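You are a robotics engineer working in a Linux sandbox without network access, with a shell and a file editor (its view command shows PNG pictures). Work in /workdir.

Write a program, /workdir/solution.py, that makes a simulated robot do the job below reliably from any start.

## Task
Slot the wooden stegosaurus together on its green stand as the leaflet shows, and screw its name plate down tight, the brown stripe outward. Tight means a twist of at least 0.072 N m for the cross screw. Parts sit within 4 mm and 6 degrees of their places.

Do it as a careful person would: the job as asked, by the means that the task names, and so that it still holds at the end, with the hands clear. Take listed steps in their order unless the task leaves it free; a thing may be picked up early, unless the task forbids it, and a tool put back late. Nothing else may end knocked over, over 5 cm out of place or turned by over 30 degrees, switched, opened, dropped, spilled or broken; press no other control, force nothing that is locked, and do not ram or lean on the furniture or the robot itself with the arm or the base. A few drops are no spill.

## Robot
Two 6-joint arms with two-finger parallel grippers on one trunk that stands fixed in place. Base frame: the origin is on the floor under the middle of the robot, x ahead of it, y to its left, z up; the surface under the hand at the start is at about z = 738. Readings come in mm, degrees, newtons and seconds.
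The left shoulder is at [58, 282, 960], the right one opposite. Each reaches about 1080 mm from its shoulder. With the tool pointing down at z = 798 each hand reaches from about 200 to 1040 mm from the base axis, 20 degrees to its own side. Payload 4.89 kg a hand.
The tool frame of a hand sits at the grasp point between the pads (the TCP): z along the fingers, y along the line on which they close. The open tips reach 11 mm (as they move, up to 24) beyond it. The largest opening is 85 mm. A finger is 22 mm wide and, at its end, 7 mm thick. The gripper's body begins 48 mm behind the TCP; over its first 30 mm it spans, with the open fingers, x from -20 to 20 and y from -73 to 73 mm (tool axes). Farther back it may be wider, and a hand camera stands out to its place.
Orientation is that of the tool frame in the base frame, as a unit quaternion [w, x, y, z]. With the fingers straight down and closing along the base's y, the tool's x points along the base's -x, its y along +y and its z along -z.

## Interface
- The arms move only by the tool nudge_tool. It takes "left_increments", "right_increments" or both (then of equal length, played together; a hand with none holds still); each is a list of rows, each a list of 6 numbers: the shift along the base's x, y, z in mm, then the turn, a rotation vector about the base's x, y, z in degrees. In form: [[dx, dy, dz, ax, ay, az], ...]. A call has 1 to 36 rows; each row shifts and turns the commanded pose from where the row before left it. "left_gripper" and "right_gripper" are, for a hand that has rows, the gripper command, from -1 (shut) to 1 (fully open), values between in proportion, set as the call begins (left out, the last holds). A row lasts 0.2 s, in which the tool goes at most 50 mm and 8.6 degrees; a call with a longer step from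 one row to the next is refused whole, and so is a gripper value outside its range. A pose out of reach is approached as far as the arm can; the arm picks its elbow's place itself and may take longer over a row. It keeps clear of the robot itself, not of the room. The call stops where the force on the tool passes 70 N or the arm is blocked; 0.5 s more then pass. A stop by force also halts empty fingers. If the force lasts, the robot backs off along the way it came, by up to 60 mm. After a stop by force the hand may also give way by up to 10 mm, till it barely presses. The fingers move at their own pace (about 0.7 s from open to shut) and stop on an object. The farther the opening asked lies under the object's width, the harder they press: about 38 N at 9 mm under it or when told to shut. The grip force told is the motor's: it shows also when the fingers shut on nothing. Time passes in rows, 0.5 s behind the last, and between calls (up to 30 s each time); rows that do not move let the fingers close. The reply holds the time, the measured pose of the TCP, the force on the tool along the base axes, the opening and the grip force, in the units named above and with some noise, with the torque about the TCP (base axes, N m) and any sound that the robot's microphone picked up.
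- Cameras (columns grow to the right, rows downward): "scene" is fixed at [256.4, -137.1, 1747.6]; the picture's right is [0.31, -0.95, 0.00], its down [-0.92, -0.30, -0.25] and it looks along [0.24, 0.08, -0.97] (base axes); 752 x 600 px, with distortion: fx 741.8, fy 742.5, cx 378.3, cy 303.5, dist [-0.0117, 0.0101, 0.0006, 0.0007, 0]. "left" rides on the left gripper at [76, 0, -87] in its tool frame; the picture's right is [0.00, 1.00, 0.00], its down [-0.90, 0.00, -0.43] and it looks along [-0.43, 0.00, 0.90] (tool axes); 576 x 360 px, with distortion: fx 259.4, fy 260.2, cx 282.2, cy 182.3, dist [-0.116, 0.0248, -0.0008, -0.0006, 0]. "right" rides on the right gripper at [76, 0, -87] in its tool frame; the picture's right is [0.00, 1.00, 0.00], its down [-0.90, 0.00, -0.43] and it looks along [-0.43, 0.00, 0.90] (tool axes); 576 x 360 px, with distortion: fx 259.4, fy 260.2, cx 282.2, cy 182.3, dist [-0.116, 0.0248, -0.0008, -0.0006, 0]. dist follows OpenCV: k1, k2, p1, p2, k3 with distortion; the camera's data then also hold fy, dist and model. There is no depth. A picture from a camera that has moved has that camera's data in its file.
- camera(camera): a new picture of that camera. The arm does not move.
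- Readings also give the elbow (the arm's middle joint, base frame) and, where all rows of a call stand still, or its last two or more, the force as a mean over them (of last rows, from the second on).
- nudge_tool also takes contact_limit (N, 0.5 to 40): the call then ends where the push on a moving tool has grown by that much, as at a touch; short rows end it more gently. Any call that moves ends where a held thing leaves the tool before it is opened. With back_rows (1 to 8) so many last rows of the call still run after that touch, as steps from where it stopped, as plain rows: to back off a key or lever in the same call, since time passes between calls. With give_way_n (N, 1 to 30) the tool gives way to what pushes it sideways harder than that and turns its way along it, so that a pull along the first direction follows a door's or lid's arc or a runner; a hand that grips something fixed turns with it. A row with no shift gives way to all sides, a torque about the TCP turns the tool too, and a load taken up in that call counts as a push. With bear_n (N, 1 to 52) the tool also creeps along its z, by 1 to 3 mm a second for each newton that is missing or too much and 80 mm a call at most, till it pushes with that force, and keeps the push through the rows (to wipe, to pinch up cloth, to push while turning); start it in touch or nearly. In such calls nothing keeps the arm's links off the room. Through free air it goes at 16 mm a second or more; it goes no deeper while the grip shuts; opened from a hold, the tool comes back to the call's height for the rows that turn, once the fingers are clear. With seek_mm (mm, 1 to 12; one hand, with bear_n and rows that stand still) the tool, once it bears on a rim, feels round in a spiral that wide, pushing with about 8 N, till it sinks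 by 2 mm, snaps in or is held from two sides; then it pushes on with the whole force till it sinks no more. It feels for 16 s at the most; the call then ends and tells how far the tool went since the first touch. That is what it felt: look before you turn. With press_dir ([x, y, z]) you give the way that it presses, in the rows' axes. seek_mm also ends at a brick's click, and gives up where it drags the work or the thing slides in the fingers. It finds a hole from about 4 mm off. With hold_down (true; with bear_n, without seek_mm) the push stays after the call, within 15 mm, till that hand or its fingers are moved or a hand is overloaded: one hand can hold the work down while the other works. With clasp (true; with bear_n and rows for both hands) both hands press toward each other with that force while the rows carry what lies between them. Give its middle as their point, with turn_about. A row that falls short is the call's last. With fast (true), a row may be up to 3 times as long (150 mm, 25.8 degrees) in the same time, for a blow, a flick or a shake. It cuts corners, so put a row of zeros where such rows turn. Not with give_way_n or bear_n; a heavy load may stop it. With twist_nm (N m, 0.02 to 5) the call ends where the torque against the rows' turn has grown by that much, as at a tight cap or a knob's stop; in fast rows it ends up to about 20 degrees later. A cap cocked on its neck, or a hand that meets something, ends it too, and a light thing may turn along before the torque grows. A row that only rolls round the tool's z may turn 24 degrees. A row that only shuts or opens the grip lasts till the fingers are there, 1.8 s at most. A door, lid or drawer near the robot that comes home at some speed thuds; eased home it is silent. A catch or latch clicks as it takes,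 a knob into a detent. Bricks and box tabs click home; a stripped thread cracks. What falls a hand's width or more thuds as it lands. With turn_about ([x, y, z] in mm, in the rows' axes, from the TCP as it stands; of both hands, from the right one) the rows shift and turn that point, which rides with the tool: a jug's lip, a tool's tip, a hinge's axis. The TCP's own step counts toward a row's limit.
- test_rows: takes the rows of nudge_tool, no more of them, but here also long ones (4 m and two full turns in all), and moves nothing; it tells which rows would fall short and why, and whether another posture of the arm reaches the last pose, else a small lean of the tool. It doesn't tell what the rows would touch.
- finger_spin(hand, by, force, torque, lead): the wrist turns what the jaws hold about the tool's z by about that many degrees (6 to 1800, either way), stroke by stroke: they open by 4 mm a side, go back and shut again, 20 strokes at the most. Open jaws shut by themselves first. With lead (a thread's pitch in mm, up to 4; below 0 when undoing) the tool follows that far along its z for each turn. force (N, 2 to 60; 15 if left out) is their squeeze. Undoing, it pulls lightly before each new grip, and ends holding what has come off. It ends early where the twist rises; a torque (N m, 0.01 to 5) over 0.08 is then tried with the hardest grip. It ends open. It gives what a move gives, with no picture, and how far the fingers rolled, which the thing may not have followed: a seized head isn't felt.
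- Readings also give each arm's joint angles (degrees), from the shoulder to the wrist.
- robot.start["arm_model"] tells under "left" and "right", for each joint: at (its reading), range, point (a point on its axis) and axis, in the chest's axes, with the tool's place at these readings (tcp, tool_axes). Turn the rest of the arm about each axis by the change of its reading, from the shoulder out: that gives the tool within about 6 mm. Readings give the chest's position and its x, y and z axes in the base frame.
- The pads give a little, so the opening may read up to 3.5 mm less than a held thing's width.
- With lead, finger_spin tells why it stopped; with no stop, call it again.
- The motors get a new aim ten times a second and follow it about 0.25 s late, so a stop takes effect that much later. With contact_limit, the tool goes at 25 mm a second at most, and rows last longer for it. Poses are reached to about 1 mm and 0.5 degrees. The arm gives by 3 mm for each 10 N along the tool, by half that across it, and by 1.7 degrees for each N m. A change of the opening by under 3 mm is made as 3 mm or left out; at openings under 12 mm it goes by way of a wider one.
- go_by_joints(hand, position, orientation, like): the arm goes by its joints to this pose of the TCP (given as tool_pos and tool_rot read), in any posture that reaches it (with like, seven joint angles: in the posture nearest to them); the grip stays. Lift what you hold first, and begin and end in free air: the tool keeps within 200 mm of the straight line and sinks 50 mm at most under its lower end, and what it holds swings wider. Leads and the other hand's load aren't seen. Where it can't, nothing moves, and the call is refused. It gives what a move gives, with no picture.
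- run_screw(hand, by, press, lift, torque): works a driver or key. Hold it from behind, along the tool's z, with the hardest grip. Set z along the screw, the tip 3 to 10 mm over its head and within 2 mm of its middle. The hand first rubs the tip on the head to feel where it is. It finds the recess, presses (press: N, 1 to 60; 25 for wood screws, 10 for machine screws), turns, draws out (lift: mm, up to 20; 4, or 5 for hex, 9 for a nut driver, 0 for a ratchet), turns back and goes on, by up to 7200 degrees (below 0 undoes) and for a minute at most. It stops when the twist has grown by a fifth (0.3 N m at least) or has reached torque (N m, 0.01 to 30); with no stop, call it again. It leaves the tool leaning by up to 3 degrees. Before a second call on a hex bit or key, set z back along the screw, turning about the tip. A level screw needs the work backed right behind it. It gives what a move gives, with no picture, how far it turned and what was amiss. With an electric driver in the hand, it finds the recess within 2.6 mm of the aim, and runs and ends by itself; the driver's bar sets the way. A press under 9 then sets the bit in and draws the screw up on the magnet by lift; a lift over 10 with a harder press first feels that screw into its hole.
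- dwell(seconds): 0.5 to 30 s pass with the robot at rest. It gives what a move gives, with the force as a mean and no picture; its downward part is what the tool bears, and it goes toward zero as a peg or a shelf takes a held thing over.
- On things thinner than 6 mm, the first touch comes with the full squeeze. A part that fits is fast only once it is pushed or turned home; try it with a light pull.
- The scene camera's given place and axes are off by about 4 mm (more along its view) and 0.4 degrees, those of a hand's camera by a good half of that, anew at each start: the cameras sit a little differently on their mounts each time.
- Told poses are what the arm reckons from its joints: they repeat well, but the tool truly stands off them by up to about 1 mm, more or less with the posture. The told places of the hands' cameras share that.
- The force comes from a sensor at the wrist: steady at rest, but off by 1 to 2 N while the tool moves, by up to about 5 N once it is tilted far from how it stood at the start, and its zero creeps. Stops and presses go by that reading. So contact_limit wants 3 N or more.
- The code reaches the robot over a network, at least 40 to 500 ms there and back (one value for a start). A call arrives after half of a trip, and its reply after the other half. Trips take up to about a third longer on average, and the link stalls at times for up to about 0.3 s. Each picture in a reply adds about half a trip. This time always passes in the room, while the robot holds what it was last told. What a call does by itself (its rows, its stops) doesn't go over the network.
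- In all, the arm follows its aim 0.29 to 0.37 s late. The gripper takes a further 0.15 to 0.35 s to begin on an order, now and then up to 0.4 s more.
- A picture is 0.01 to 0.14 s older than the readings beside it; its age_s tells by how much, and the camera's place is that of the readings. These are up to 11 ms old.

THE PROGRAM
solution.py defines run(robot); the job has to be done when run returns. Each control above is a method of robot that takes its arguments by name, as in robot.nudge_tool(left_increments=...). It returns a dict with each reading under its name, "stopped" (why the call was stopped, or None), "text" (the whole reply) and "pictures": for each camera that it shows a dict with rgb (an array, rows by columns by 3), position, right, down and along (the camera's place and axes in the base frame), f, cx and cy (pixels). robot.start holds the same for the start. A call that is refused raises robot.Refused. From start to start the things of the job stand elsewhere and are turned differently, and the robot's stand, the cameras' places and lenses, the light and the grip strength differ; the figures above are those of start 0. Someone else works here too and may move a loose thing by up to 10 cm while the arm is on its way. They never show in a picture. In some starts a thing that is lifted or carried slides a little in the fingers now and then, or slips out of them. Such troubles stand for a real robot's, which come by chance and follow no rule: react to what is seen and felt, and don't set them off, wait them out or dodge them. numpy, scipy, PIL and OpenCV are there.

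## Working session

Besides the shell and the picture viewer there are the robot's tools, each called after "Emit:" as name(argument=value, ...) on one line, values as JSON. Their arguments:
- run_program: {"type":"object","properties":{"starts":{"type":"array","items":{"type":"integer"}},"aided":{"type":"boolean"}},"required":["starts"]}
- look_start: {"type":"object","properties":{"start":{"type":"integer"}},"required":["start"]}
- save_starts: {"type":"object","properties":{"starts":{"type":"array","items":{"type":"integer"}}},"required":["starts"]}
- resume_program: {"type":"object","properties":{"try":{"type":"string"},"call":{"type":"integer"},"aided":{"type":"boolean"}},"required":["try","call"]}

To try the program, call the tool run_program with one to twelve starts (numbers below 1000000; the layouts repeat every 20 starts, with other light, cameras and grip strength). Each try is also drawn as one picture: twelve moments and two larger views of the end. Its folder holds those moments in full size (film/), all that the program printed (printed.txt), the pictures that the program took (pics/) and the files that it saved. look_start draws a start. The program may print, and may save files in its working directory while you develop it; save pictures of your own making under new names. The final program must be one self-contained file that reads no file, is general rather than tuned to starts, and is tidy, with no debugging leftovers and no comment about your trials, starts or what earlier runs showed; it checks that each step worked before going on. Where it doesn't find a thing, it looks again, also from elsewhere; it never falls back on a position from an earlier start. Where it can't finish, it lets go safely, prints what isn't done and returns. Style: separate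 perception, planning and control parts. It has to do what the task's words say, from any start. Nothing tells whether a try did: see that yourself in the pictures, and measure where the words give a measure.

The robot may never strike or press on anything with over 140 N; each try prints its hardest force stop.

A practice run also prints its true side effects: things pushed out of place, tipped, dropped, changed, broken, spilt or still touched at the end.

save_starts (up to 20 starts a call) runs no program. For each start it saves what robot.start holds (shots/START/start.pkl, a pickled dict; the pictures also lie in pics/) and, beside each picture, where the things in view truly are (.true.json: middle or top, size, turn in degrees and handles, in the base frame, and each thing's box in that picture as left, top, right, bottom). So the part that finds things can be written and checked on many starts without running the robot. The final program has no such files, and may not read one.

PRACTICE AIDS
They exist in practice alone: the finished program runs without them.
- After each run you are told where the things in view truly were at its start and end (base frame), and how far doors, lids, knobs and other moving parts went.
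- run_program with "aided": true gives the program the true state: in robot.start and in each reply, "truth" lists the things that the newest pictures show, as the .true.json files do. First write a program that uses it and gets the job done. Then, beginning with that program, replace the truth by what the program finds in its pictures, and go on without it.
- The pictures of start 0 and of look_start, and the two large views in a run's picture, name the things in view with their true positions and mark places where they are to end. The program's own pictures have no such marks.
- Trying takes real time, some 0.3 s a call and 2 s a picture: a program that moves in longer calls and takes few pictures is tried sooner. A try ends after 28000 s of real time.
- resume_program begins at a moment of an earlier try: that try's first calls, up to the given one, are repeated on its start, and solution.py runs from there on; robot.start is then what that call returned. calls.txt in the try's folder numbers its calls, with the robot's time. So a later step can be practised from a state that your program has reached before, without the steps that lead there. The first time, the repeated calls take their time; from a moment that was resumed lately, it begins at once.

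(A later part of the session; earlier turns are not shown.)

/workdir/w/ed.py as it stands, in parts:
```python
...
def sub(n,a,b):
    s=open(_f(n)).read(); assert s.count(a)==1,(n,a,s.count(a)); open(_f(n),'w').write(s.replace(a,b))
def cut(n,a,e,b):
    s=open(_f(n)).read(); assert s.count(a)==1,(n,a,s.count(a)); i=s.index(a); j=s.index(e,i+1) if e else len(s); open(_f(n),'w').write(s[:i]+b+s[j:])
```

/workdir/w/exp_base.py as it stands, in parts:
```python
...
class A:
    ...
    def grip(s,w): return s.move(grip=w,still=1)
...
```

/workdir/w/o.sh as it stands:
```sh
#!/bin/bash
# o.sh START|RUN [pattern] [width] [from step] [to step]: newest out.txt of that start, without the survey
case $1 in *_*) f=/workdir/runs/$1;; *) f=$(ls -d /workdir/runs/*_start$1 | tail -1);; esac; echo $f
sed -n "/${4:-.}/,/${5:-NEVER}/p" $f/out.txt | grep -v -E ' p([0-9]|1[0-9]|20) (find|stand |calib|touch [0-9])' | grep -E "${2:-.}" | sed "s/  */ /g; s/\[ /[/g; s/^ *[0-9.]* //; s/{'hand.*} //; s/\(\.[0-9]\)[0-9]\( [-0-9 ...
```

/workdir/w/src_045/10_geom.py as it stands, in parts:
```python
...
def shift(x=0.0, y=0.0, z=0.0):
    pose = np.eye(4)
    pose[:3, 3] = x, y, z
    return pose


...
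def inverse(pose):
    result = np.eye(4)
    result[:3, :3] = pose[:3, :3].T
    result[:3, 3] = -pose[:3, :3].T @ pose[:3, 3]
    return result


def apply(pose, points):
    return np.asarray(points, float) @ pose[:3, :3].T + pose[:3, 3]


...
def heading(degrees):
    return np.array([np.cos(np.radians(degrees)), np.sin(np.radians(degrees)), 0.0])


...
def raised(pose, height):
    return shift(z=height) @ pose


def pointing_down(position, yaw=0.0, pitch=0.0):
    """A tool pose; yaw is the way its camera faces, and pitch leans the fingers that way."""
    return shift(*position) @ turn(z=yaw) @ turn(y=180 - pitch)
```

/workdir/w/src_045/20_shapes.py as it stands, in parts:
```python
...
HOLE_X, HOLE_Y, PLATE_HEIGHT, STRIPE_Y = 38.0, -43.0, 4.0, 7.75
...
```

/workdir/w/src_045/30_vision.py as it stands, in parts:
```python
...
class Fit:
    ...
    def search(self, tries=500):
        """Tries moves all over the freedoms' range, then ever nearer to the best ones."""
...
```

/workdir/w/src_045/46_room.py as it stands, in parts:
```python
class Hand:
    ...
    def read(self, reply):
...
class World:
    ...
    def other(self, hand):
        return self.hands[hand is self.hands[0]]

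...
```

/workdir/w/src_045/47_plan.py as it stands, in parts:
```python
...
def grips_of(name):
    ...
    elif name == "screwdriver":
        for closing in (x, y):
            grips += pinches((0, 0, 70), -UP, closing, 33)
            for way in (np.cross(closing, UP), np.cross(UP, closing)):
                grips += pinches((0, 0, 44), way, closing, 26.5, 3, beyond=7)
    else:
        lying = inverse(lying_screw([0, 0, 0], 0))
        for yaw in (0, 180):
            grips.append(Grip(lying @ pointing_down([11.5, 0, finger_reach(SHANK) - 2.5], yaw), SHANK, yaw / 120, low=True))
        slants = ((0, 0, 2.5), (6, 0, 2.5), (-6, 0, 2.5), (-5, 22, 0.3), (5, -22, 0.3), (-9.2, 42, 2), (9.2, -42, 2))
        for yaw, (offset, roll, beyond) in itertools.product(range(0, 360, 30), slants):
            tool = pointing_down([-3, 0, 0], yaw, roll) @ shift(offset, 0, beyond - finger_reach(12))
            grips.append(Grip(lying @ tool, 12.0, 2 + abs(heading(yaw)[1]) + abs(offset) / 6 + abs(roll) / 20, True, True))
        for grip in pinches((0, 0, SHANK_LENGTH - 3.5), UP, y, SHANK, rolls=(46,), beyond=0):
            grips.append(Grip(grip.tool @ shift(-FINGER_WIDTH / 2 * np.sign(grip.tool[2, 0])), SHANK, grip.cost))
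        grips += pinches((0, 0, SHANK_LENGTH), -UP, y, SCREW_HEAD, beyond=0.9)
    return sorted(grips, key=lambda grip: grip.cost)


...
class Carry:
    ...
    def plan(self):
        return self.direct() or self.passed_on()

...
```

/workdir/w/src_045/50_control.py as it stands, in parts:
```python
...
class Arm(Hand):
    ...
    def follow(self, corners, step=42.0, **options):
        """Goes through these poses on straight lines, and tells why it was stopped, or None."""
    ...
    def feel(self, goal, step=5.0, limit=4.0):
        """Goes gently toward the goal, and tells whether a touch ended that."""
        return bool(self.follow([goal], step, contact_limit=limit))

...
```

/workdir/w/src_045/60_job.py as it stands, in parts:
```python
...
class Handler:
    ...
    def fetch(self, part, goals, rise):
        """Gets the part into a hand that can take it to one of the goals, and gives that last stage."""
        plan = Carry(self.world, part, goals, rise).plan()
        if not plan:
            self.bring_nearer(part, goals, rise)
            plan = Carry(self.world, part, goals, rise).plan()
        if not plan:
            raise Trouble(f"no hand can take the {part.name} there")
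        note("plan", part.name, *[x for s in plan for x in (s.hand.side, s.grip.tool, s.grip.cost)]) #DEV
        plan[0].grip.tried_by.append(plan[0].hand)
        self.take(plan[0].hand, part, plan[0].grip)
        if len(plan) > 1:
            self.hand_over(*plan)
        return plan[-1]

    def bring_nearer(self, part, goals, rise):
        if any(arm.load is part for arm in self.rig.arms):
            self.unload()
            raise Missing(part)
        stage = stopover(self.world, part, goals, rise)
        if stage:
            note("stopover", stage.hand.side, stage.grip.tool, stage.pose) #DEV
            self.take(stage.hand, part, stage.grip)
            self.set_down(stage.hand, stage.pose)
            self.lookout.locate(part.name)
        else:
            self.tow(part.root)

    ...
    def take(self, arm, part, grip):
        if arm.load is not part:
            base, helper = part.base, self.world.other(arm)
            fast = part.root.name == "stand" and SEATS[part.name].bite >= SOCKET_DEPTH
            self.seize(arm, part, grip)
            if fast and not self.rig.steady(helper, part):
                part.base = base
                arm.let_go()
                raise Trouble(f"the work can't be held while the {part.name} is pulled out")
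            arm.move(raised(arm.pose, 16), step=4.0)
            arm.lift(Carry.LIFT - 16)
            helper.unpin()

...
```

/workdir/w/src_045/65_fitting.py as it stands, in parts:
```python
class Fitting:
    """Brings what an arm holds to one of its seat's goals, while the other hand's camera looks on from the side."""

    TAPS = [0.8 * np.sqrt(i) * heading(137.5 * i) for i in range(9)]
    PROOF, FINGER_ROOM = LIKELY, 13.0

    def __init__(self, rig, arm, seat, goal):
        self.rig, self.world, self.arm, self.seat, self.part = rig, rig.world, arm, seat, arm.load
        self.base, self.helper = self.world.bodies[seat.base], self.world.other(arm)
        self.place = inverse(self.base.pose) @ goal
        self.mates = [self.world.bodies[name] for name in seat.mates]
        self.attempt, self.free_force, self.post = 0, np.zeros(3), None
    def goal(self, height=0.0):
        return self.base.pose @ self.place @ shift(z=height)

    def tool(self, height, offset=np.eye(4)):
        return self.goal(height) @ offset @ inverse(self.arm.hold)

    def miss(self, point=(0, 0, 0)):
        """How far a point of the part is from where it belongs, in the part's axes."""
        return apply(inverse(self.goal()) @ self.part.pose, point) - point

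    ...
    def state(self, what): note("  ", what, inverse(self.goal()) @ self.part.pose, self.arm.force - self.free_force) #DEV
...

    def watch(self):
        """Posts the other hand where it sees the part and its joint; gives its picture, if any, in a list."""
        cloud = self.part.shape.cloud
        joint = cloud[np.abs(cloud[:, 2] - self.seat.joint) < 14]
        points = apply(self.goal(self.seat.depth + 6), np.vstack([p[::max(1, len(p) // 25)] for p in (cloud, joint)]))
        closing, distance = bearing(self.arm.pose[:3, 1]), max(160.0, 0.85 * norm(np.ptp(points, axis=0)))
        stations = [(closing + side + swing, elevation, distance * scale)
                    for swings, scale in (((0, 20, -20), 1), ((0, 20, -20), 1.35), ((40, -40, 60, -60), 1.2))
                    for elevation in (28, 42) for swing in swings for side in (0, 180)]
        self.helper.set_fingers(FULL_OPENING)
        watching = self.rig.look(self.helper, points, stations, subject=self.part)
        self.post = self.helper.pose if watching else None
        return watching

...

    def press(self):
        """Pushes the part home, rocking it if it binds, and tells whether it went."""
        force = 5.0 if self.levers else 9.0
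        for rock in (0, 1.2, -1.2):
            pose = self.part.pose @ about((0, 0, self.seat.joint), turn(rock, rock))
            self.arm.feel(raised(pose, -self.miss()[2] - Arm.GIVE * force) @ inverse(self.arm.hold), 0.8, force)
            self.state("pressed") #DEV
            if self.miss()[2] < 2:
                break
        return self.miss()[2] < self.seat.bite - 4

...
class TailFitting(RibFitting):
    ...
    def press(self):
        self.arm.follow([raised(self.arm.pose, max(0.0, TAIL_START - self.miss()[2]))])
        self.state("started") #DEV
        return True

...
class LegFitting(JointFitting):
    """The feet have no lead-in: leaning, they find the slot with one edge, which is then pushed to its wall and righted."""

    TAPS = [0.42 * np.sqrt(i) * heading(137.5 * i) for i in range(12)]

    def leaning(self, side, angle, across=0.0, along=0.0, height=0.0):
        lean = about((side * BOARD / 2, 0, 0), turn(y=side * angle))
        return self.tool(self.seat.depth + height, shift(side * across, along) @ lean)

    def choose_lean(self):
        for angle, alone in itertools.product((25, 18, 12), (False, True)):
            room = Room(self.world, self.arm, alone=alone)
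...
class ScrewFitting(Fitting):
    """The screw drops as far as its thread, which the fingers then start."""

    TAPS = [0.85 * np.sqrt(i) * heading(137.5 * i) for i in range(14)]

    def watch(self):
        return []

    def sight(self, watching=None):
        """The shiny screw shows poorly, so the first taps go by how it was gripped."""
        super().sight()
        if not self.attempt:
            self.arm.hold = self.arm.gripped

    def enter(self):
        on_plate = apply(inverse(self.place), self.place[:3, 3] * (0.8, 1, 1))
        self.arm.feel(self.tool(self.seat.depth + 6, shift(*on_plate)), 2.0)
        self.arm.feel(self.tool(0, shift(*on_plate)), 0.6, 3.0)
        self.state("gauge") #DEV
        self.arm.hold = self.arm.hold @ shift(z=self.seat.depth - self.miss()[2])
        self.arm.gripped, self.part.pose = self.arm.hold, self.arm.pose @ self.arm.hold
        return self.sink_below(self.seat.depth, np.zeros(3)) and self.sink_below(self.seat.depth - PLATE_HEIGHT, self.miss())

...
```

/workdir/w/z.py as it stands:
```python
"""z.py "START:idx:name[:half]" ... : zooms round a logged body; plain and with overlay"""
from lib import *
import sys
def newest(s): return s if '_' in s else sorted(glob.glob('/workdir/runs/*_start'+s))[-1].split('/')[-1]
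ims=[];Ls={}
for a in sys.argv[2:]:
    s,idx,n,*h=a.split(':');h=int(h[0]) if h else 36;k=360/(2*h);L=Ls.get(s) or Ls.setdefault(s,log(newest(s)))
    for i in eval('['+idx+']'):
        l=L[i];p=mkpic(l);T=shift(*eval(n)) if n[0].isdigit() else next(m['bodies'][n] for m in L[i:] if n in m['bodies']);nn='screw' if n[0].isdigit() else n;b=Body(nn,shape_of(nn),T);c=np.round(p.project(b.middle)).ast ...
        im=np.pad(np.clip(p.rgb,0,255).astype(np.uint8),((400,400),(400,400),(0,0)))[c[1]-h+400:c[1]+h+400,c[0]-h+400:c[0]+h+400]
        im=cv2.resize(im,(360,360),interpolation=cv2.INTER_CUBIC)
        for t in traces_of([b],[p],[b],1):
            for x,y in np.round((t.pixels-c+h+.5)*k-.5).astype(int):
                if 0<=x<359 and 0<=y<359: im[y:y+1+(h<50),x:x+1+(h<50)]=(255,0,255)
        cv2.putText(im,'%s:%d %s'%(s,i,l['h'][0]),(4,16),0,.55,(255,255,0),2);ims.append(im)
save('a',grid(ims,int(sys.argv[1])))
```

```bash
cd /workdir/w; ./o.sh 045_start79 "rub -[1-8] |eased|sidled|pushed|pressed|seated|TRUTH|bear|TROUB" 200 "STEP fit blue" "STEP fit head" | tail -42; ./o.sh 045_start77 "lined|tap|rub -?[148] |eased|sidled|pushed|pressed|seated|started|TRUTH|bear|TROUB" 200 "STEP fit tail" "STEP fit head"
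```

```text
/workdir/runs/045_start79
c487 p144 TRUTH blue rib [803 213 774] y19 t0 rel[-213. 100. 20.]
c559 p187 rub -1 [1.0 0.1 14.6 | -1.0 3.0 0.1] [0.5 -1.6 3.4]
c562 p189 rub -2 [-0.0 -0.3 14.0 | -1.1 2.3 0.1] [1.4 -2.6 3.6]
c565 p191 rub -3 [0.1 -0.1 13.9 | -1.2 2.0 0.1] [1.5 -2.7 3.5]
c568 p193 rub -4 [0.2 0.2 14.2 | -1.2 2.3 -0.0] [1.2 -3.2 4.4]
c571 p195 rub -5 [0.2 -0.2 14.3 | -1.1 1.5 0.1] [1. -3.2 4.8]
c574 p197 rub -6 [1.0 -0.5 13.7 | -1.5 1.3 0.0] [0.5 -2.5 3.2]
c577 p199 rub -7 [0.6 -0.2 13.3 | -1.7 1.3 0.0] [0.9 -3.3 3.5]
c580 p201 rub -8 [0.8 -0.4 14.0 | -1.8 1.1 -0.0] [1. -3.8 4.9]
c583 p203 rub -7 [0.5 -0.5 13.1 | -1.7 0.8 0.0] [0.3 -2.4 5.4]
c586 p205 rub -6 [-0.4 -0.5 13.3 | -1.4 0.8 -0.0] [-0.1 -1. 3.2]
c589 p207 rub -5 [-1.2 -0.6 12.7 | -1.7 1.2 0.1] [-0.1 -1. 2.7]
c592 p209 rub -4 [-1.5 -0.5 12.8 | -1.4 1.9 0.0] [0.2 -1.4 4.2]
c595 p211 rub -3 [-2.5 -0.1 12.6 | -1.5 2.5 0.0] [-0.5 -0.1 3.9]
c598 p213 rub -2 [-2.2 -0.4 13.1 | -1.6 2.5 -0.0] [-1.4 1.2 3.8]
c601 p215 rub -1 [-2.5 -0.1 13.0 | -1.3 2.4 -0.1] [-1. 1.5 3.9]
c605 p217 eased [-2.2 0.1 12.5 | -1.2 2.6 -0.1] [-1. 1.3 3.7]
c611 p221 sidled -1.5 [6, -6] [-2.4 -1.9 13.1 | -0.8 2.9 -0.2] [0.3 0.1 -0.3]
c614 p223 pushed [-2.0 -0.0 12.5 | -1.7 3.0 -0.7] [0.7 -0.3 0.8]
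c617 p225 sidled 1.5 [6, -6] [-1.5 0.8 13.1 | -1.7 2.7 -0.6] [0.2 -0.1 0. ]
c620 p227 pushed [-1.9 0.5 10.1 | -0.7 2.6 -0.6] [0.3 0.1 -0.3]
c625 p229 sidled -3.0 [6, -6] [1.0 -4.8 11.5 | -1.1 2.6 -0.3] [0.2 0.1 0.3]
c628 p231 pushed [-0.4 -0.2 7.4 | -1.6 0.6 -1.6] [0.2 0.3 0.5]
c633 p235 pressed [-0.4 -0.1 6.6 | -1.6 0.6 -1.6] [0.2 0.2 0.4]
c634 p235 pressed [-0.8 0.1 6.3 | -1.1 0.9 -1.5] [0.1 0. 0.9]
c635 p235 pressed [-1.4 0.1 5.7 | -1.4 0.9 -1.6] [0.2 -0.4 1.3]
c639 p237 seated blue rib 0.77 [-1.1 -0.0 6.9 | -1.5 1.0 -1.9] backbone 0.50 [-1.9 -0.7 -0.5 | -0.7 0.4 0.2]
c639 p237 TRUTH blue rib [817 -99 841] y107 t1 rel[95. 20. 87.]; backbone [791 -21 827] y-72 t1 rel[13. 19. 73.]
c646 p237 bear orange rib left [4.2 -1.3 112.0 | -139.7 0.6 -105.1] [1.4 1.5 -11.8] [0.1 2.9 17.5]
c650 p237 bear blue rib right [-0.0 -0.1 74.2 | 179.4 -0.7 88.2] [0.2 -1.0 -15.6] [-1. -1.4 15.7]
c663 p241 TRUTH ike piece [835 -239 766] y8 t0 rel[233. -6. 12.]
c683 p246 bear orange rib left [9.7 0.0 110.2 | 179.6 11.8 -179.6] [0.9 -0.8 -11.4] [-0.7 1.1 17.8]
c695 p247 bear tail spikes right [0.0 -0.2 43.2 | 179.9 0.6 90.0] [0.8 0.3 -17.6] [-1.4 -1.7 13.4]
c702 p250 seated tail spikes 0.65 [-0.0 0.0 0.2 | -0.3 1.3 0.9] backbone 0.58 [-0.1 -0.3 0.1 | -0.8 -0.0 -0.0]
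c702 p250 TRUTH ike piece [828 -132 832] y109 t2 rel[130. 20. 78.]; backbone [791 -22 826] y-72 t1 rel[13. 19. 72.]
/workdir/runs/045_start77
c485 p127 TRUTH ike piece [441 -398 759] y-17 t0 rel[179. -34. 12.]
c504 p132 bear orange rib left [-5.9 -0.1 109.4 | -168.5 -0.4 90.5] [-0.2 -0.5 -11.3 ] [-2.4 -0.4 19. ]
c507 p133 lined 1 [0.2 -0.1 26.5 | -0.0 0.2 -0.3] [0.1 -0.2 -0.2]
c508 p133 tap [0.4 -0.9 16.6 | -0.0 0.3 -0.3] [1.2 -0.4 0.4]
c510 p134 rub 1 [2.1 -0.7 15.6 | 1.1 0.4 -0.2] [1. 1.6 7. ]
c513 p134 rub 4 [-1.1 -0.9 15.6 | 1.1 -0.1 -0.2] [0.4 5.3 7. ]
c519 p134 rub 4 [-2.9 -1.2 15.6 | 1.1 0.2 -0.2] [0.3 1.4 7. ]
c522 p134 rub 1 [0.5 -0.9 15.7 | 1.0 0.5 -0.2] [0.6 -2.2 7. ]
c524 p134 rub -1 [2.6 -0.8 15.3 | 1.1 0.5 -0.2] [0.1 -4.3 7.1]
c527 p134 rub -4 [5.1 -0.8 15.6 | 0.9 0.9 -0.1] [0.4 -8.9 6.9]
c529 p134 rub -4 [6.3 -0.9 15.5 | 1.0 0.8 -0.3] [-0.4 -7.3 7. ]
c532 p134 rub -1 [5.1 -0.2 15.4 | 1.0 0.2 -0.2] [0.8 1.1 6.9]
c534 p134 eased [3.7 -0.7 15.2 | 1.0 0.3 -0.2] [0.1 -0.4 7.4]
c537 p135 sidled 1.5 [6, -6] [2.6 -0.9 16.9 | 0.8 0.1 0.0] [1.2 -0.5 -0.3]
c539 p136 pushed [2.4 -1.7 13.9 | -0.0 0.2 -0.0] [1.4 -0.1 0.3]
c540 p136 sidled -1.5 [6, -6] [2.3 -1.8 14.3 | 0.0 0.5 -0.0] [1.2 -0.1 -1.2]
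c542 p137 pushed [2.4 -0.8 15.6 | 0.9 0.4 0.0] [1.2 0. 0.3]
c545 p137 sidled 3.0 [6, -6] [2.3 2.8 16.5 | 1.1 0.4 0.1] [0.8 -1.2 -0.5]
c547 p138 pushed [2.6 2.9 16.3 | 1.2 0.5 0.1] [1.3 0. 0.6]
c551 p138 sidled -3.0 [6, -6] [3.1 -2.6 16.9 | 1.1 0.4 0.1] [0.1 -0.1 -1. ]
c553 p139 pushed [3.0 0.4 12.1 | 2.7 0.2 -0.3] [-0.4 -0.2 -1.1]
c568 p143 bear orange rib left [-5.9 -0.1 109.4 | -168.5 -0.6 90.2] [0.2 -1.0 -10.9] [-1.2 0.9 17.1]
c574 p144 lined 4 [0.5 0.0 27.4 | -0.2 -0.1 0.2] [-0.3 -0.7 0. ]
c575 p144 tap [0.8 0.3 3.9 | -0.2 -0.1 0.2] [0. -0.5 4.2]
c576 p144 started [0.7 0.8 4.8 | -0.1 -0.0 0.2] [0.2 -0.4 -3.2]
c583 p144 bear tail spikes right [0.0 0.1 43.2 | 179.9 -0.3 90.0] [0.7 0.3 -16.0] [-0.7 0. 13.5]
c587 p145 seated tail spikes 0.73 [0.6 0.1 -0.0 | -0.3 0.5 1.4] backbone 0.49 [0.7 -0.2 2.4 | -0.0 -0.2 0.2]
c587 p145 TRUTH ike piece [499 -351 825] y87 t0 rel[129. 20. 78.]; backbone [506 -235 819] y-94 t0 rel[13. 19. 72.]
```

```bash
cd /workdir/w; cat > t48.py <<'EOF'
import re,glob,sys
for d in sorted(glob.glob('/workdir/runs/%s*'%(sys.argv[1] if len(sys.argv)>1 else '04[0-5]'))):
    try: O=open(d+'/out.txt').read()
    except Exception: continue
    out=[]
    for s in O.split('STEP ')[1:]:
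        m=re.match(r'fit (red|orange|yellow|blue|tail|head)',s)
        if m:
            t=re.findall(r' tap \[(\S+) (\S+) (\S+) ',s)
            out.append('%s%s:%s%s%s'%(m[1][0],'' if m[1] in 'red orange yellow' or re.search('bear (or|red|yel).*(?s:.*) tap',s) else '!',','.join('%.0f'%float(x[2]) for x in t),'r%d'%s.count(' rub ') if ' rub ' in s else '','s%d'%s.count('sidled') if 'sidled' in s else ''))
    if out: print(d[-11:],*out)
EOF
python t48.py "0[34][0-59]"
```

```text
032_start45 r:9,6 o: o: o: o:3 y:6 b:4 t!:11,12,11,11,11,11,11,11,7,7,7 t!: t!: t!:14,14,14,14,15,14,14,14,11,11,11,12,11,11,11,11,8,8,8,8,8,7,8,7
032_start50 r:3 o:13,13,13,13,13,12,12,6 o: o: o:
/032_start6 r:3 o:4 y:3 b:4 t:15,15,15,15,15,15,14,2 h:2
035_start44 r:10,5 r: r: r:
035_start45 r:6 o:4 y:5 b:5 t:8 h!:7
035_start50 r:5 o:5 y:4 b:3 t:14,14,14,6 t:17,18,15,21,19,19,6 t!: h!:6
039_start60 r:5 o:5 y:6 b:5 t:12,11r23s7 h:2
039_start63 r:4 o:5 y:5 b:5 t:5 h:2
039_start64 r:6 o:5 y:5 b:6 t:11s1 h:2
040_start61 r:11r1 o:5 y: y:8 b:6 t:10 h:2
040_start65 r:4 o:6 y:11r11 b:5 t:14s1 t:13r12 h:3
040_start68 r:5 o:5 y:4 b:6 t:12r1 h:1
042_start70 r:5 o:10r1 y:5 b:9 t:13s1 h:3
042_start71 r:5 o:6 y:6 b:6 t:5 h:3
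042_start72 r:5 o:5 y:5 b!:12r4 t:6 h:8,8,9,10,10,10,10,10,9,2
042_start82 r:11r10 o:10 y:6 b:4 t:11r10 h!: h:2
44_start109 r:5 o:10 y:6 b!: b!: b!: b:6 t:11 h:2
044_start73 r:5 o:5 y:4 b:5 t:10s2 h:9,9,11,10,11,10,11,11,10,1
044_start74 r:4 o:4 y:4 b:5 t:5 h:3
044_start75 r:6 o:6 y:5 b:4 t:5 h:1
044_start76 r:5 o:5 y:9 b:6 t:11r14s2 h!: h:4
45_start107 r:6 o:5 y:5 b:10 t:5 h:2
045_start66 r:5 o:4 y:4 b:5 t:6 h:2
045_start77 r:5 o:4 y:5 b:5 t:17,4r24s4 h:3
045_start78 r:4 o:13r1 y:4 b:5 t:6 h:9,10,11,9,11,10,10,11,9,1
045_start79 r:5 o:6 y:5 b!:15r32s3 t:4 h:2
```

```bash
cd /workdir/runs/045_start77; grep -E "^c(50[0-9]|51[0369]|52[49]|55[13]|57[2-6]) " calls.log | sed "s/'right_increments'//; s/'press_dir.*}//" | cut -c1-200; cd ../../w; ./o.sh 045_start77 "plan|sighted|sway|grasp" 200 "STEP fit tail" "STEP fit head"; python z.py 3 "77:131,132,133,134,142,143:tail spikes:110"
```

```text
c500 nudge_tool left {'left_increments': [0.0, 0.0, 0.0, 0.0, 0.0, 0.0, 1], 'left_gripper': -1.0} [572.8, -273.8, 857.7] [-1.6, -0.2, -0.5] [-0.06, -0.08, 0.13] 0.0 None None
c501 nudge_tool left {'left_increments': [-65.3, 64.4, 139.2, 26.8, -6.0, 2.3, 9]} [508.4, -209.1, 997.3] [-0.8, -0.1, 0.0] [0.0, -0.09, -0.01] 0.0 None None
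c502 nudge_tool left {'left_increments': [-2.5, -13.5, -69.8, -0.1, -0.2, 0.0, 16], 'contact_limit': 4.0} [505.6, -222.4, 926.6] [-1.8, 0.0, 0.2] [-0.02, -0.23, 0.03] 0.0 None None
c503 nudge_tool left {'left_increments': [0.1, -0.0, -25.8, -0.0, -0.0, 0.0, 23], 'contact_limit': 4.0} [505.2, -222.7, 916.4] [-1.5, -0.1, 1.3] [0.02, -0.18, 0.03] 0.0 stopped in row 12 (left hand): 
c504 nudge_tool left {'left_increments': [0.0, 0.0, 0.0, 0.0, 0.0, 0.0, 6], 'bear_n': 18.0,  [505.6, -223.1, 916.2] [-2.4, -0.4, 19.0] [0.04, -0.15, 0.04] 0.0 None None
c506 nudge_tool right {: [0.3, 0.3, -2.5, -0.1, -0.2, 0.4, 4], 'contact_limit': 5.0} [496.6, -351.6, 873.7] [0.2, 0.5, -0.2] [-0.05, 0.05, 0.01] 4.8 None None
c507 nudge_tool right {: [0.8, 0.1, -0.9, -0.1, -0.1, -0.2, 5], 'contact_limit': 5.0} [497.5, -351.5, 872.3] [-0.3, 0.2, -0.6] [-0.07, 0.02, -0.01] 4.8 None None
c508 nudge_tool right {: [0.0, 0.0, -22.5, 0.0, 0.0, 0.0, 26], 'contact_limit': 8.0} [498.3, -351.3, 862.4] [0.8, 0.0, 0.0] [-0.08, -0.02, 0.0] 4.8 stopped in row 15 (right hand): the force on the too
c510 nudge_tool right {: [-0.1, -1.4, -0.0, 0.0, 0.0, 0.0, 6], 'bear_n': np.float64(6.6),  [498.3, -351.8, 862.1] [0.6, 2.0, 6.6] [0.03, 0.0, -0.02] 4.8 None None
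c513 nudge_tool right {: [-0.1, -1.4, -0.0, 0.0, 0.0, 0.0, 6], 'bear_n': np.float64(6.6),  [498.2, -355.6, 862.1] [0.0, 5.7, 6.6] [0.08, 0.02, -0.03] 5.1 None None
c516 nudge_tool right {: [-0.1, -1.4, -0.0, 0.0, 0.0, 0.0, 6], 'bear_n': np.float64(6.6),  [498.0, -358.4, 862.2] [1.4, 10.9, 4.9] [0.15, -0.01, -0.03] 5.1 None None
c519 nudge_tool right {: [0.1, 1.4, 0.0, 0.0, 0.0, 0.0, 6], 'bear_n': np.float64(6.6),  [498.4, -357.1, 862.1] [-0.1, 1.8, 6.6] [-0.04, 0.04, -0.02] 5.1 None None
c524 nudge_tool right {: [0.1, 1.4, 0.0, 0.0, 0.0, 0.0, 6], 'bear_n': np.float64(6.6),  [498.4, -351.2, 861.8] [-0.3, -3.9, 6.7] [-0.05, 0.04, 0.0] 4.8 None None
c529 nudge_tool right {: [-0.1, -1.4, -0.0, 0.0, 0.0, 0.0, 6], 'bear_n': np.float64(6.6),  [498.7, -347.3, 862.0] [-0.8, -6.9, 6.6] [-0.21, 0.05, -0.01] 5.1 None None
c551 nudge_tool right {: [1.7, -0.1, 0.2, 0.1, 2.0, -0.0, 8]} [500.3, -349.8, 863.0] [-0.3, 0.3, -1.4] [-0.15, -0.01, -0.03] 4.8 None None
c572 nudge_tool right {: [-0.2, -0.5, -0.1, 0.1, -0.2, -0.2, 5], 'contact_limit': 5.0} [498.2, -352.0, 877.1] [0.0, 0.6, -0.1] [-0.07, 0.03, -0.01] 4.8 None None
c573 nudge_tool right {: [-0.2, 1.0, -0.0, -0.0, 0.2, -0.2, 6], 'contact_limit': 5.0} [497.9, -350.7, 877.4] [-0.3, -0.1, -0.4] [0.04, -0.01, -0.01] 4.8 None None
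c574 nudge_tool right {: [0.1, -0.3, -0.3, 0.2, -0.2, 0.4, 5], 'contact_limit': 5.0} [497.7, -351.1, 877.5] [-0.4, 0.3, -0.6] [-0.03, 0.0, -0.01] 4.8 None None
c575 nudge_tool right {: [0.0, 0.0, -23.4, 0.0, 0.0, 0.0, 28], 'contact_limit': 8.0} [497.5, -350.9, 854.0] [-0.1, 0.5, 3.6] [-0.04, 0.02, -0.02] 4.8 None None
c576 nudge_tool right {: [-0.3, 0.1, 3.8, 0.1, -0.1, 0.2, 1]} [497.1, -350.8, 854.9] [0.1, 0.6, -3.8] [-0.03, -0.01, -0.02] 4.8 None None
/workdir/runs/045_start77
c482 p126 plan tail spikes right [0.0 0.0 47.4 | 180.0 0.0 90.0] 0.00
c488 p127 grasp tail spikes 5.1 5.00 [-0.1 1. -0.1]
c494 p129 sighted [-0.3 -0.5 1.0 | -0.5 0.0 0.0] [0.4 0.5 0.5 0.5 0.4 0.5] [-0.7 0.3 -0.0 | -0.0 -0.2 0.1]
c497 p131 sighted [-0.0 0.3 -0.2 | 0.2 -0.0 -0.0] [0.4 0.4 0.5 0.5 0.4 0.5] [-0.7 0.3 -0.1 | -0.0 -0.1 0.1]
c505 p133 swayed [-0.2 0.0 0.0 | 0.0 0.0 0.0] [-0.0 0.0 0.0 | -0.0 0.0 0.0]
c509 p134 sighted [0.1 0.9 -1.0 | 0.8 0.0 -0.0] [0.5 0.5 0.4] [0.8 0.5 0.1 | 0.4 0.1 -0.0]
c535 p135 sighted [0.0 -0.1 0.0 | -0.0 -0.0 0.0] [0.6 0.5 0.4] [-0.2 0.5 0.2 | 0.5 0.2 -0.1]
c539 p136 sighted [0.0 -0.7 -1.6 | -0.7 0.0 -0.0] [0.6 0.5 0.4] [0.0 0.4 0.2 | 0.3 0.1 -0.1]
c542 p137 sighted [-0.0 0.6 1.6 | 0.6 -0.0 0.0] [0.5 0.5 0.4] [0.0 0.5 0.2 | 0.4 0.1 -0.1]
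c547 p138 sighted [0.0 -0.0 0.0 | -0.0 0.0 -0.0] [0.5 0.5 0.4] [0.2 0.6 0.1 | 0.6 0.2 -0.1]
c553 p139 sighted [-0.2 1.0 0.0 | 1.1 0.0 0.0] [0.5 0.4 0.4 ] [0.9 1.0 0.5 | 0.9 -0.1 0.1]
c561 p142 sighted [0.4 -0.6 -3.6 | 0.6 -0.0 -0.0] [0.2 0.5 0.5 0.6 0.4 0.6] [-1.6 0.6 -0.0 | 0.1 -0.0 0.4]
c569 p144 swayed [-0.5 0.1 0.0 | -0.0 0.0 0.0] [0.5 -0.2 0.0 | -0.0 0.0 0.0]
```

View /workdir/w/a.png

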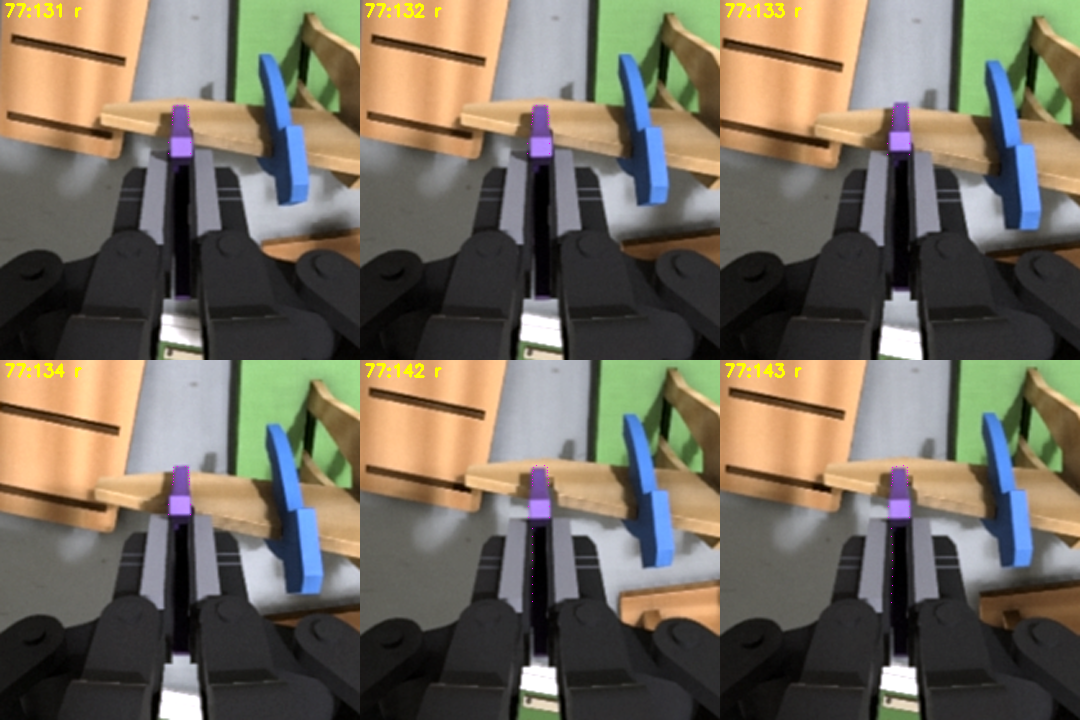

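```bash
cd /workdir/w; cat > t49.py <<'EOF'
import re,glob,sys
for d in sorted(glob.glob('/workdir/runs/%s*'%(sys.argv[1] if len(sys.argv)>1 else '04[0-5]'))):
    try: O=open(d+'/out.txt').read()
    except Exception: continue
    out=[]
    for s in O.split('STEP ')[1:]:
        m=re.match(r'fit screw (.)',s)
        if m and 'gauge' in s:
            out.append('S'+m[1]+': '+' / '.join(' '.join('%.0f'%float(x[2]) for x in re.findall(r' tap \[(\S+) (\S+) (\S+) ',g)) +' (%.1f,%.1f)'%tuple(map(float,re.findall(r' tap \[(\S+) (\S+) ',g)[-1])) for g in s.split('gauge')[1:] if ' tap ' in g))
    if out: print(d[-11:],*out)
EOF
python t49.py "0[34][0-59]"; grep -n "PLATE_HEIGHT\b.*=\|THREAD_DEPTH.*=" src/*.py | head -3; grep -n "def sight_in" -A32 src/55_lookout.py src/3*.py | cut -d- -f3- | head -60
```

```text
/031_start6 S1: 7 7 (-0.6,0.2)
032_start44 S1: 7 7 7 7 7 2 -0 (1.6,-0.8) S2: -1 (-0.5,-0.2)
032_start45 S1: -0 (0.1,-0.3) S2: -0 (0.0,-0.1)
032_start50 S1: -0 (-0.2,-0.1) S2: -0 (-0.5,0.3)
/032_start6 S1: -0 (0.1,-0.2) S2: -0 (-0.3,-0.3)
035_start44 S1: -0 (0.2,0.1) S2: -0 (-0.2,0.2)
035_start45 S1: 7 -1 (-0.3,0.3) S2: -0 (-0.5,0.0)
035_start50 S1: -0 (-0.8,0.1) S2: -0 (0.8,0.3)
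039_start60 S1: 7 7 7 7 7 -1 (1.8,-0.6) S2: 7 7 0 (-0.6,-0.9)
039_start61 S1: -0 (0.5,-0.3)
039_start62 S1: 7 7 7 7 7 7 7 7 7 7 7 6 7 7 (7.6,-6.3) / 3 3 -0 (-0.1,0.5) S2: 7 7 7 7 7 7 7 7 7 7 7 7 7 7 (3.2,7.6) / -0 (-0.3,0.1)
039_start63 S1: 3 2 1 (-0.6,0.2) S2: 7 -0 (-1.1,0.0)
039_start64 S1: -0 (0.1,0.3) S2: -0 (-0.1,-0.2)
040_start61 S1: 7 7 7 7 7 3 3 3 3 3 3 3 3 3 3 -0 (-0.3,0.2) S2: -0 (0.7,-0.2)
040_start62 S1: -0 (0.0,0.0) S2: -0 (0.4,0.4)
040_start65 S1: -1 (-0.8,-0.4) S2: -0 (0.1,0.2)
040_start67 S1: -0 (0.3,-0.0) S2: -0 (-0.1,0.4)
040_start68 S1: -0 (0.4,-0.0) S2: -0 (0.1,-0.3)
040_start69 S1: 7 7 7 -0 (1.1,1.0) S2: -0 (-0.1,0.0)
042_start70 S1: -1 (-0.1,-0.1) S2: 7 7 3 3 -0 (-0.3,-0.3)
042_start71 S1: 7 7 7 7 7 7 7 7 7 7 7 7 6 7 (2.8,-8.6) / 7 7 -1 (-0.3,-0.7) S2: -0 (0.1,-0.1)
042_start72 S1: -0 (-0.5,0.6) S2: 7 7 6 3 3 3 -1 (0.7,-0.1)
042_start82 S1: 7 -0 (-0.7,0.6) S2: -0 (-0.3,-0.7)
042_start87 S1: 7 7 7 7 7 7 7 7 7 7 6 7 7 6 (8.1,-6.5) / -0 (-0.3,0.2)
44_start107 S1: -0 (0.2,-0.6) S2: 2 3 0 (-1.2,1.1)
44_start109 S1: -0 (-0.5,0.0) S2: 7 -0 (-0.4,0.9)
044_start73 S1: -0 (-0.3,-0.1) S2: 7 7 7 -2 (1.2,1.3)
044_start74 S1: -0 (0.2,-0.1) S2: 7 2 -0 (-0.9,0.9)
044_start75 S1: -0 (-0.4,0.1) S2: 7 7 7 7 7 -1 (1.2,-0.8)
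044_start76 S1: -0 (-0.3,0.3) S2: 0 (-0.6,0.1)
45_start107 S1: 1 (-0.2,-0.2) S2: 7 3 3 3 3 3 3 3 3 3 3 3 3 3 3 3 (3.0,0.3) / 7 7 7 7 7 7 7 7 7 7 7 7 7 3 3 3 3 3 3 3 3 3 3 3 3 3 3 3 (5.4,-1.3) / 7 7 7 7 7 7 7 7 7 7 7 7 7 7 (2.9,-0.7) S2: 7 7 7 7 7 7 7 7 7 7 7 7 7 7 (2.8,-0.5) / 7 7 7 7 7 7 7 7 7 7 7 7 7 6 (3.2,-1.1) / 7 7 7 7 7 7 7 7 7 7 7 7 7 7 (2.5,-0.7) S2: 7 7 7 7 7 7 7 7 7 7 7 7 7 3 3 3 3 3 -1 (1.1,-0.9)
045_start66 S1: -0 (0.2,-0.1) S2: 7 7 7 -1 (1.2,0.7)
045_start77 S1: -0 (-0.6,-0.1) S2: 7 7 7 7 7 3 3 -0 (0.7,-1.1)
045_start78 S1: -0 (0.1,0.2) S2: -1 (0.2,0.1)
045_start79 S1: -0 (0.1,0.1) S2: -0 (-0.2,0.2)
src/20_shapes.py:239:HOLE_X, HOLE_Y, PLATE_HEIGHT, STRIPE_Y = 38.0, -43.0, 4.0, 7.75
src/20_shapes.py:252:    shape.blocks = Shape().prism(loops[0], 0, PLATE_HEIGHT, holes=loops[1:]).blocks
src/20_shapes.py:254:        shape.mark(loop, PLATE_HEIGHT).mark(loop, 0, turn(x=180))
src/35_search.py:438:def sight_in(hand, own, watching, root, loose, world):
    """Fits what the hand holds, the body that it is bound for and some loose parts on that, all in one."""
    freedoms = fit_root(root, own, watching, world)
    freedoms.append(fit_hold(hand, own + watching, world))
    freedoms += [fit_play(part, own + watching, world) for part in loose]
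    Fit([hand.load, root, *loose], own + watching, freedoms, world.besides()).refine((1.2, 0.8, 0.7))
    note("  sighted", inverse(hand.pose @ hand.hold) @ hand.load.pose, np.array([evidence(b, [p], world.besides()) for b in (hand.load, root, *loose) for p in own + watching]), *[inverse(SEATS[b.name].nearest(world, b)) @ b.pose for b in loose]) #DEV
    hand.hold = inverse(hand.pose) @ hand.load.pose


def follow_sway(backbone, before, after, world):
    """Moves the backbone as two pictures from one place show it to have swayed or sunk under a push."""
    group, start, fitted = world.group(backbone), backbone.pose, []
    if SEATS["backbone"].height(world, backbone) > 2:
        fit_play(backbone, [after], world)
        return
    for picture in (before, after):
        for _ in range(2):
            Fit([backbone], [picture], [Freedom(group, (1.6, 0.6, 0, 0, 0, 0))], world.besides()).search().refine()
        fitted.append(backbone.pose)
    world.move(backbone, start @ inverse(fitted[0]) @ fitted[1])
    note("  swayed", inverse(start) @ fitted[0], inverse(start) @ backbone.pose) #DEV


def sight_offer(giver, own, taking, world):
    """Fits what a hand offers, along with its finger tips, as the picture of the hand that is to take it has them."""
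    load, tips = giver.load, Body("tips", finger_tips(giver.opening), giver.pose)
    taking.screens = [(block, margin) for block, margin in taking.screens if block.distance(tips.cloud).min() > margin]
    slide = fit_hold(giver, [own], world)
    stand_off = Freedom([tips, load, own], (1, 1, 1, 0.3, 0.3, 0.3))
    Fit([tips, load], [taking], [stand_off], world.besides()).search().refine((1.5,))
    Fit([tips, load], [own, taking], [slide, stand_off], world.besides()).refine()
    note("  offered", inverse(giver.pose) @ tips.pose, inverse(tips.pose @ giver.hold) @ load.pose, np.array([evidence(b, [p], world.besides()) for b, p in ((load, own), (load, taking), (tips, taking))])) #DEV
```

```bash
cd /workdir/w; python - <<'EOF'
from ed import *
sub('65','''    TAPS = [0.85 * np.sqrt(i) * heading(137.5 * i) for i in range(14)]

    def watch(self):
        return []

    def sight(self, watching=None):''','''    def watch(self):
        return []

    def sight(self, watching=None):''')
cut('65','''        return self.sink_below(self.seat.depth, np.zeros(3))''','''    def press(self):
        head = ''','''        hole = apply(inverse(self.goal()) @ self.mates[0].pose, (self.place[0, 3], 0, 0))
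        return (self.sink_below(self.seat.depth, hole + spiral(0.8, 16))
                and self.sink_below(self.seat.depth - PLATE_HEIGHT, 0.8 * (self.miss() - hole) + spiral(0.5, 18)[[*range(18), 0]]))

    def sink_below(self, level, places):
        """Taps at these places till the tip has passed a level: that of the plate's top, or that of the stand's."""
        for x, y, _ in places:
            if self.miss()[2] > level - 1.5:
                self.arm.follow([raised(self.arm.aim, 1.2), self.tool(level + 1.5, shift(x, y))], 3.0)
                self.arm.feel(self.tool(-3, shift(x, y)), 0.5, 3.0)
                self.state("tap") #DEV
        return self.miss()[2] <= level - 1.5

''')
sub('65','TAPS = [0.8 * np.sqrt(i) * heading(137.5 * i) for i in range(9)]','TAPS = spiral(0.8, 9)')
sub('65','TAPS = [0.42 * np.sqrt(i) * heading(137.5 * i) for i in range(12)]','TAPS = spiral(0.42, 12)')
sub('60','''            self.take(stage.hand, part, stage.grip)
            self.set_down''','''            self.take(stage.hand, part, stage.grip)
            self.set_down''')
sub('60','''        plan[0].grip.tried_by.append(plan[0].hand)
''','')
sub('60','''            base, helper = part.base, self.world.other(arm)
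''','''            grip.tried_by.append(arm)
            base, helper = part.base, self.world.other(arm)
''')
sub('47','pointing_down([11.5, 0,','pointing_down([10.3, 0,')
sub('47','SCREW_HEAD, beyond=0.9)','SCREW_HEAD, beyond=0.6)')
EOF
cat ed.py; cat src/10_geom.py | sed -n 1,95p; grep -n "def sink_below" -B6 -A14 src/65_fitting.py
```

```text
"""ed helper: sub(file, old, new) ; cut(file, start, end, new) replaces from start up to (not including) end"""
import glob
def _f(n): return glob.glob('/workdir/w/src/%s*'%n)[0] if n[0].isdigit() else '/workdir/w/'+n
def sub(n,a,b):
    s=open(_f(n)).read(); assert s.count(a)==1,(n,a,s.count(a)); open(_f(n),'w').write(s.replace(a,b))
def cut(n,a,e,b):
    s=open(_f(n)).read(); assert s.count(a)==1,(n,a,s.count(a)); i=s.index(a); j=s.index(e,i+1) if e else len(s); open(_f(n),'w').write(s[:i]+b+s[j:])

# ======================================================================================
# Geometry
# ======================================================================================

UP = np.array([0.0, 0.0, 1.0])


def shift(x=0.0, y=0.0, z=0.0):
    pose = np.eye(4)
    pose[:3, 3] = x, y, z
    return pose


def turn(x=0.0, y=0.0, z=0.0):
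    """The turn by a rotation vector."""
    pose = np.eye(4)
    pose[:3, :3] = cv2.Rodrigues(np.radians(np.array([x, y, z], float)))[0]
    return pose


def about(point, motion):
    """A motion carried out about a point instead of about the origin."""
    return shift(*point) @ motion @ shift(*np.negative(point))


def inverse(pose):
    result = np.eye(4)
    result[:3, :3] = pose[:3, :3].T
    result[:3, 3] = -pose[:3, :3].T @ pose[:3, 3]
    return result


def apply(pose, points):
    return np.asarray(points, float) @ pose[:3, :3].T + pose[:3, 3]


def norm(vectors):
    return np.linalg.norm(vectors, axis=-1)


def unit(vectors):
    vectors = np.asarray(vectors, float)
    return vectors / np.maximum(norm(vectors), 1e-9)[..., None]


def frame(origin, z, y):
    """The pose at origin with this z axis and a y axis as near to y as may be."""
    pose = shift(*origin)
    z = unit(z)
    x = unit(np.cross(y, z))
    pose[:3, :3] = np.c_[x, np.cross(z, x), z]
    return pose


def heading(degrees):
    return np.array([np.cos(np.radians(degrees)), np.sin(np.radians(degrees)), 0.0])


def bearing(vector):
    return float(np.degrees(np.arctan2(vector[1], vector[0])))


def angle_between(a, b):
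    return float(np.degrees(np.arccos(np.clip(unit(a) @ unit(b), -1, 1))))


def rotation_between(start, end):
    """The rotation vector, in base axes, that turns one pose into the other."""
    return Rotation.from_matrix(end[:3, :3] @ start[:3, :3].T).as_rotvec(degrees=True)


def gap(a, b):
    """The distance and the angle between two poses."""
    return float(norm(a[:3, 3] - b[:3, 3])), float(norm(rotation_between(a, b)))


def is_near(a, b, distance, angle):
    return bool(np.all(np.less(gap(a, b), (distance, angle))))


def blend(start, end, share):
    pose = turn(*rotation_between(start, end) * share) @ start
    pose[:3, 3] = start[:3, 3] + share * (end[:3, 3] - start[:3, 3])
    return pose


def raised(pose, height):
    return shift(z=height) @ pose


def pointing_down(position, yaw=0.0, pitch=0.0):
    """A tool pose; yaw is the way its camera faces, and pitch leans the fingers that way."""
    return shift(*position) @ turn(z=yaw) @ turn(y=180 - pitch)

391-        self.arm.hold = self.arm.hold @ shift(z=self.seat.depth - self.miss()[2])
392-        self.arm.gripped, self.part.pose = self.arm.hold, self.arm.pose @ self.arm.hold
393-        hole = apply(inverse(self.goal()) @ self.mates[0].pose, (self.place[0, 3], 0, 0))
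394-        return (self.sink_below(self.seat.depth, hole + spiral(0.8, 16))
395-                and self.sink_below(self.seat.depth - PLATE_HEIGHT, 0.8 * (self.miss() - hole) + spiral(0.5, 18)[[*range(18), 0]]))
396-
397:    def sink_below(self, level, places):
398-        """Taps at these places till the tip has passed a level: that of the plate's top, or that of the stand's."""
399-        for x, y, _ in places:
400-            if self.miss()[2] > level - 1.5:
401-                self.arm.follow([raised(self.arm.aim, 1.2), self.tool(level + 1.5, shift(x, y))], 3.0)
402-                self.arm.feel(self.tool(-3, shift(x, y)), 0.5, 3.0)
403-                self.state("tap") #DEV
404-        return self.miss()[2] <= level - 1.5
405-
406-    def press(self):
407-        head = apply(self.part.pose, (SCREW_LENGTH - 3.5) * UP)
408-        upright = frame(head + finger_reach(SCREW_HEAD) * UP, -UP, self.arm.pose[:3, 1])
409-        self.arm.let_go()
410-        if self.arm.chain.solve(upright) is not None and not self.arm.feel(upright, 2.0):
411-            self.arm.call("finger_spin", hand=self.arm.side, by=900, force=15, lead=THREAD_PITCH, torque=0.03)
```

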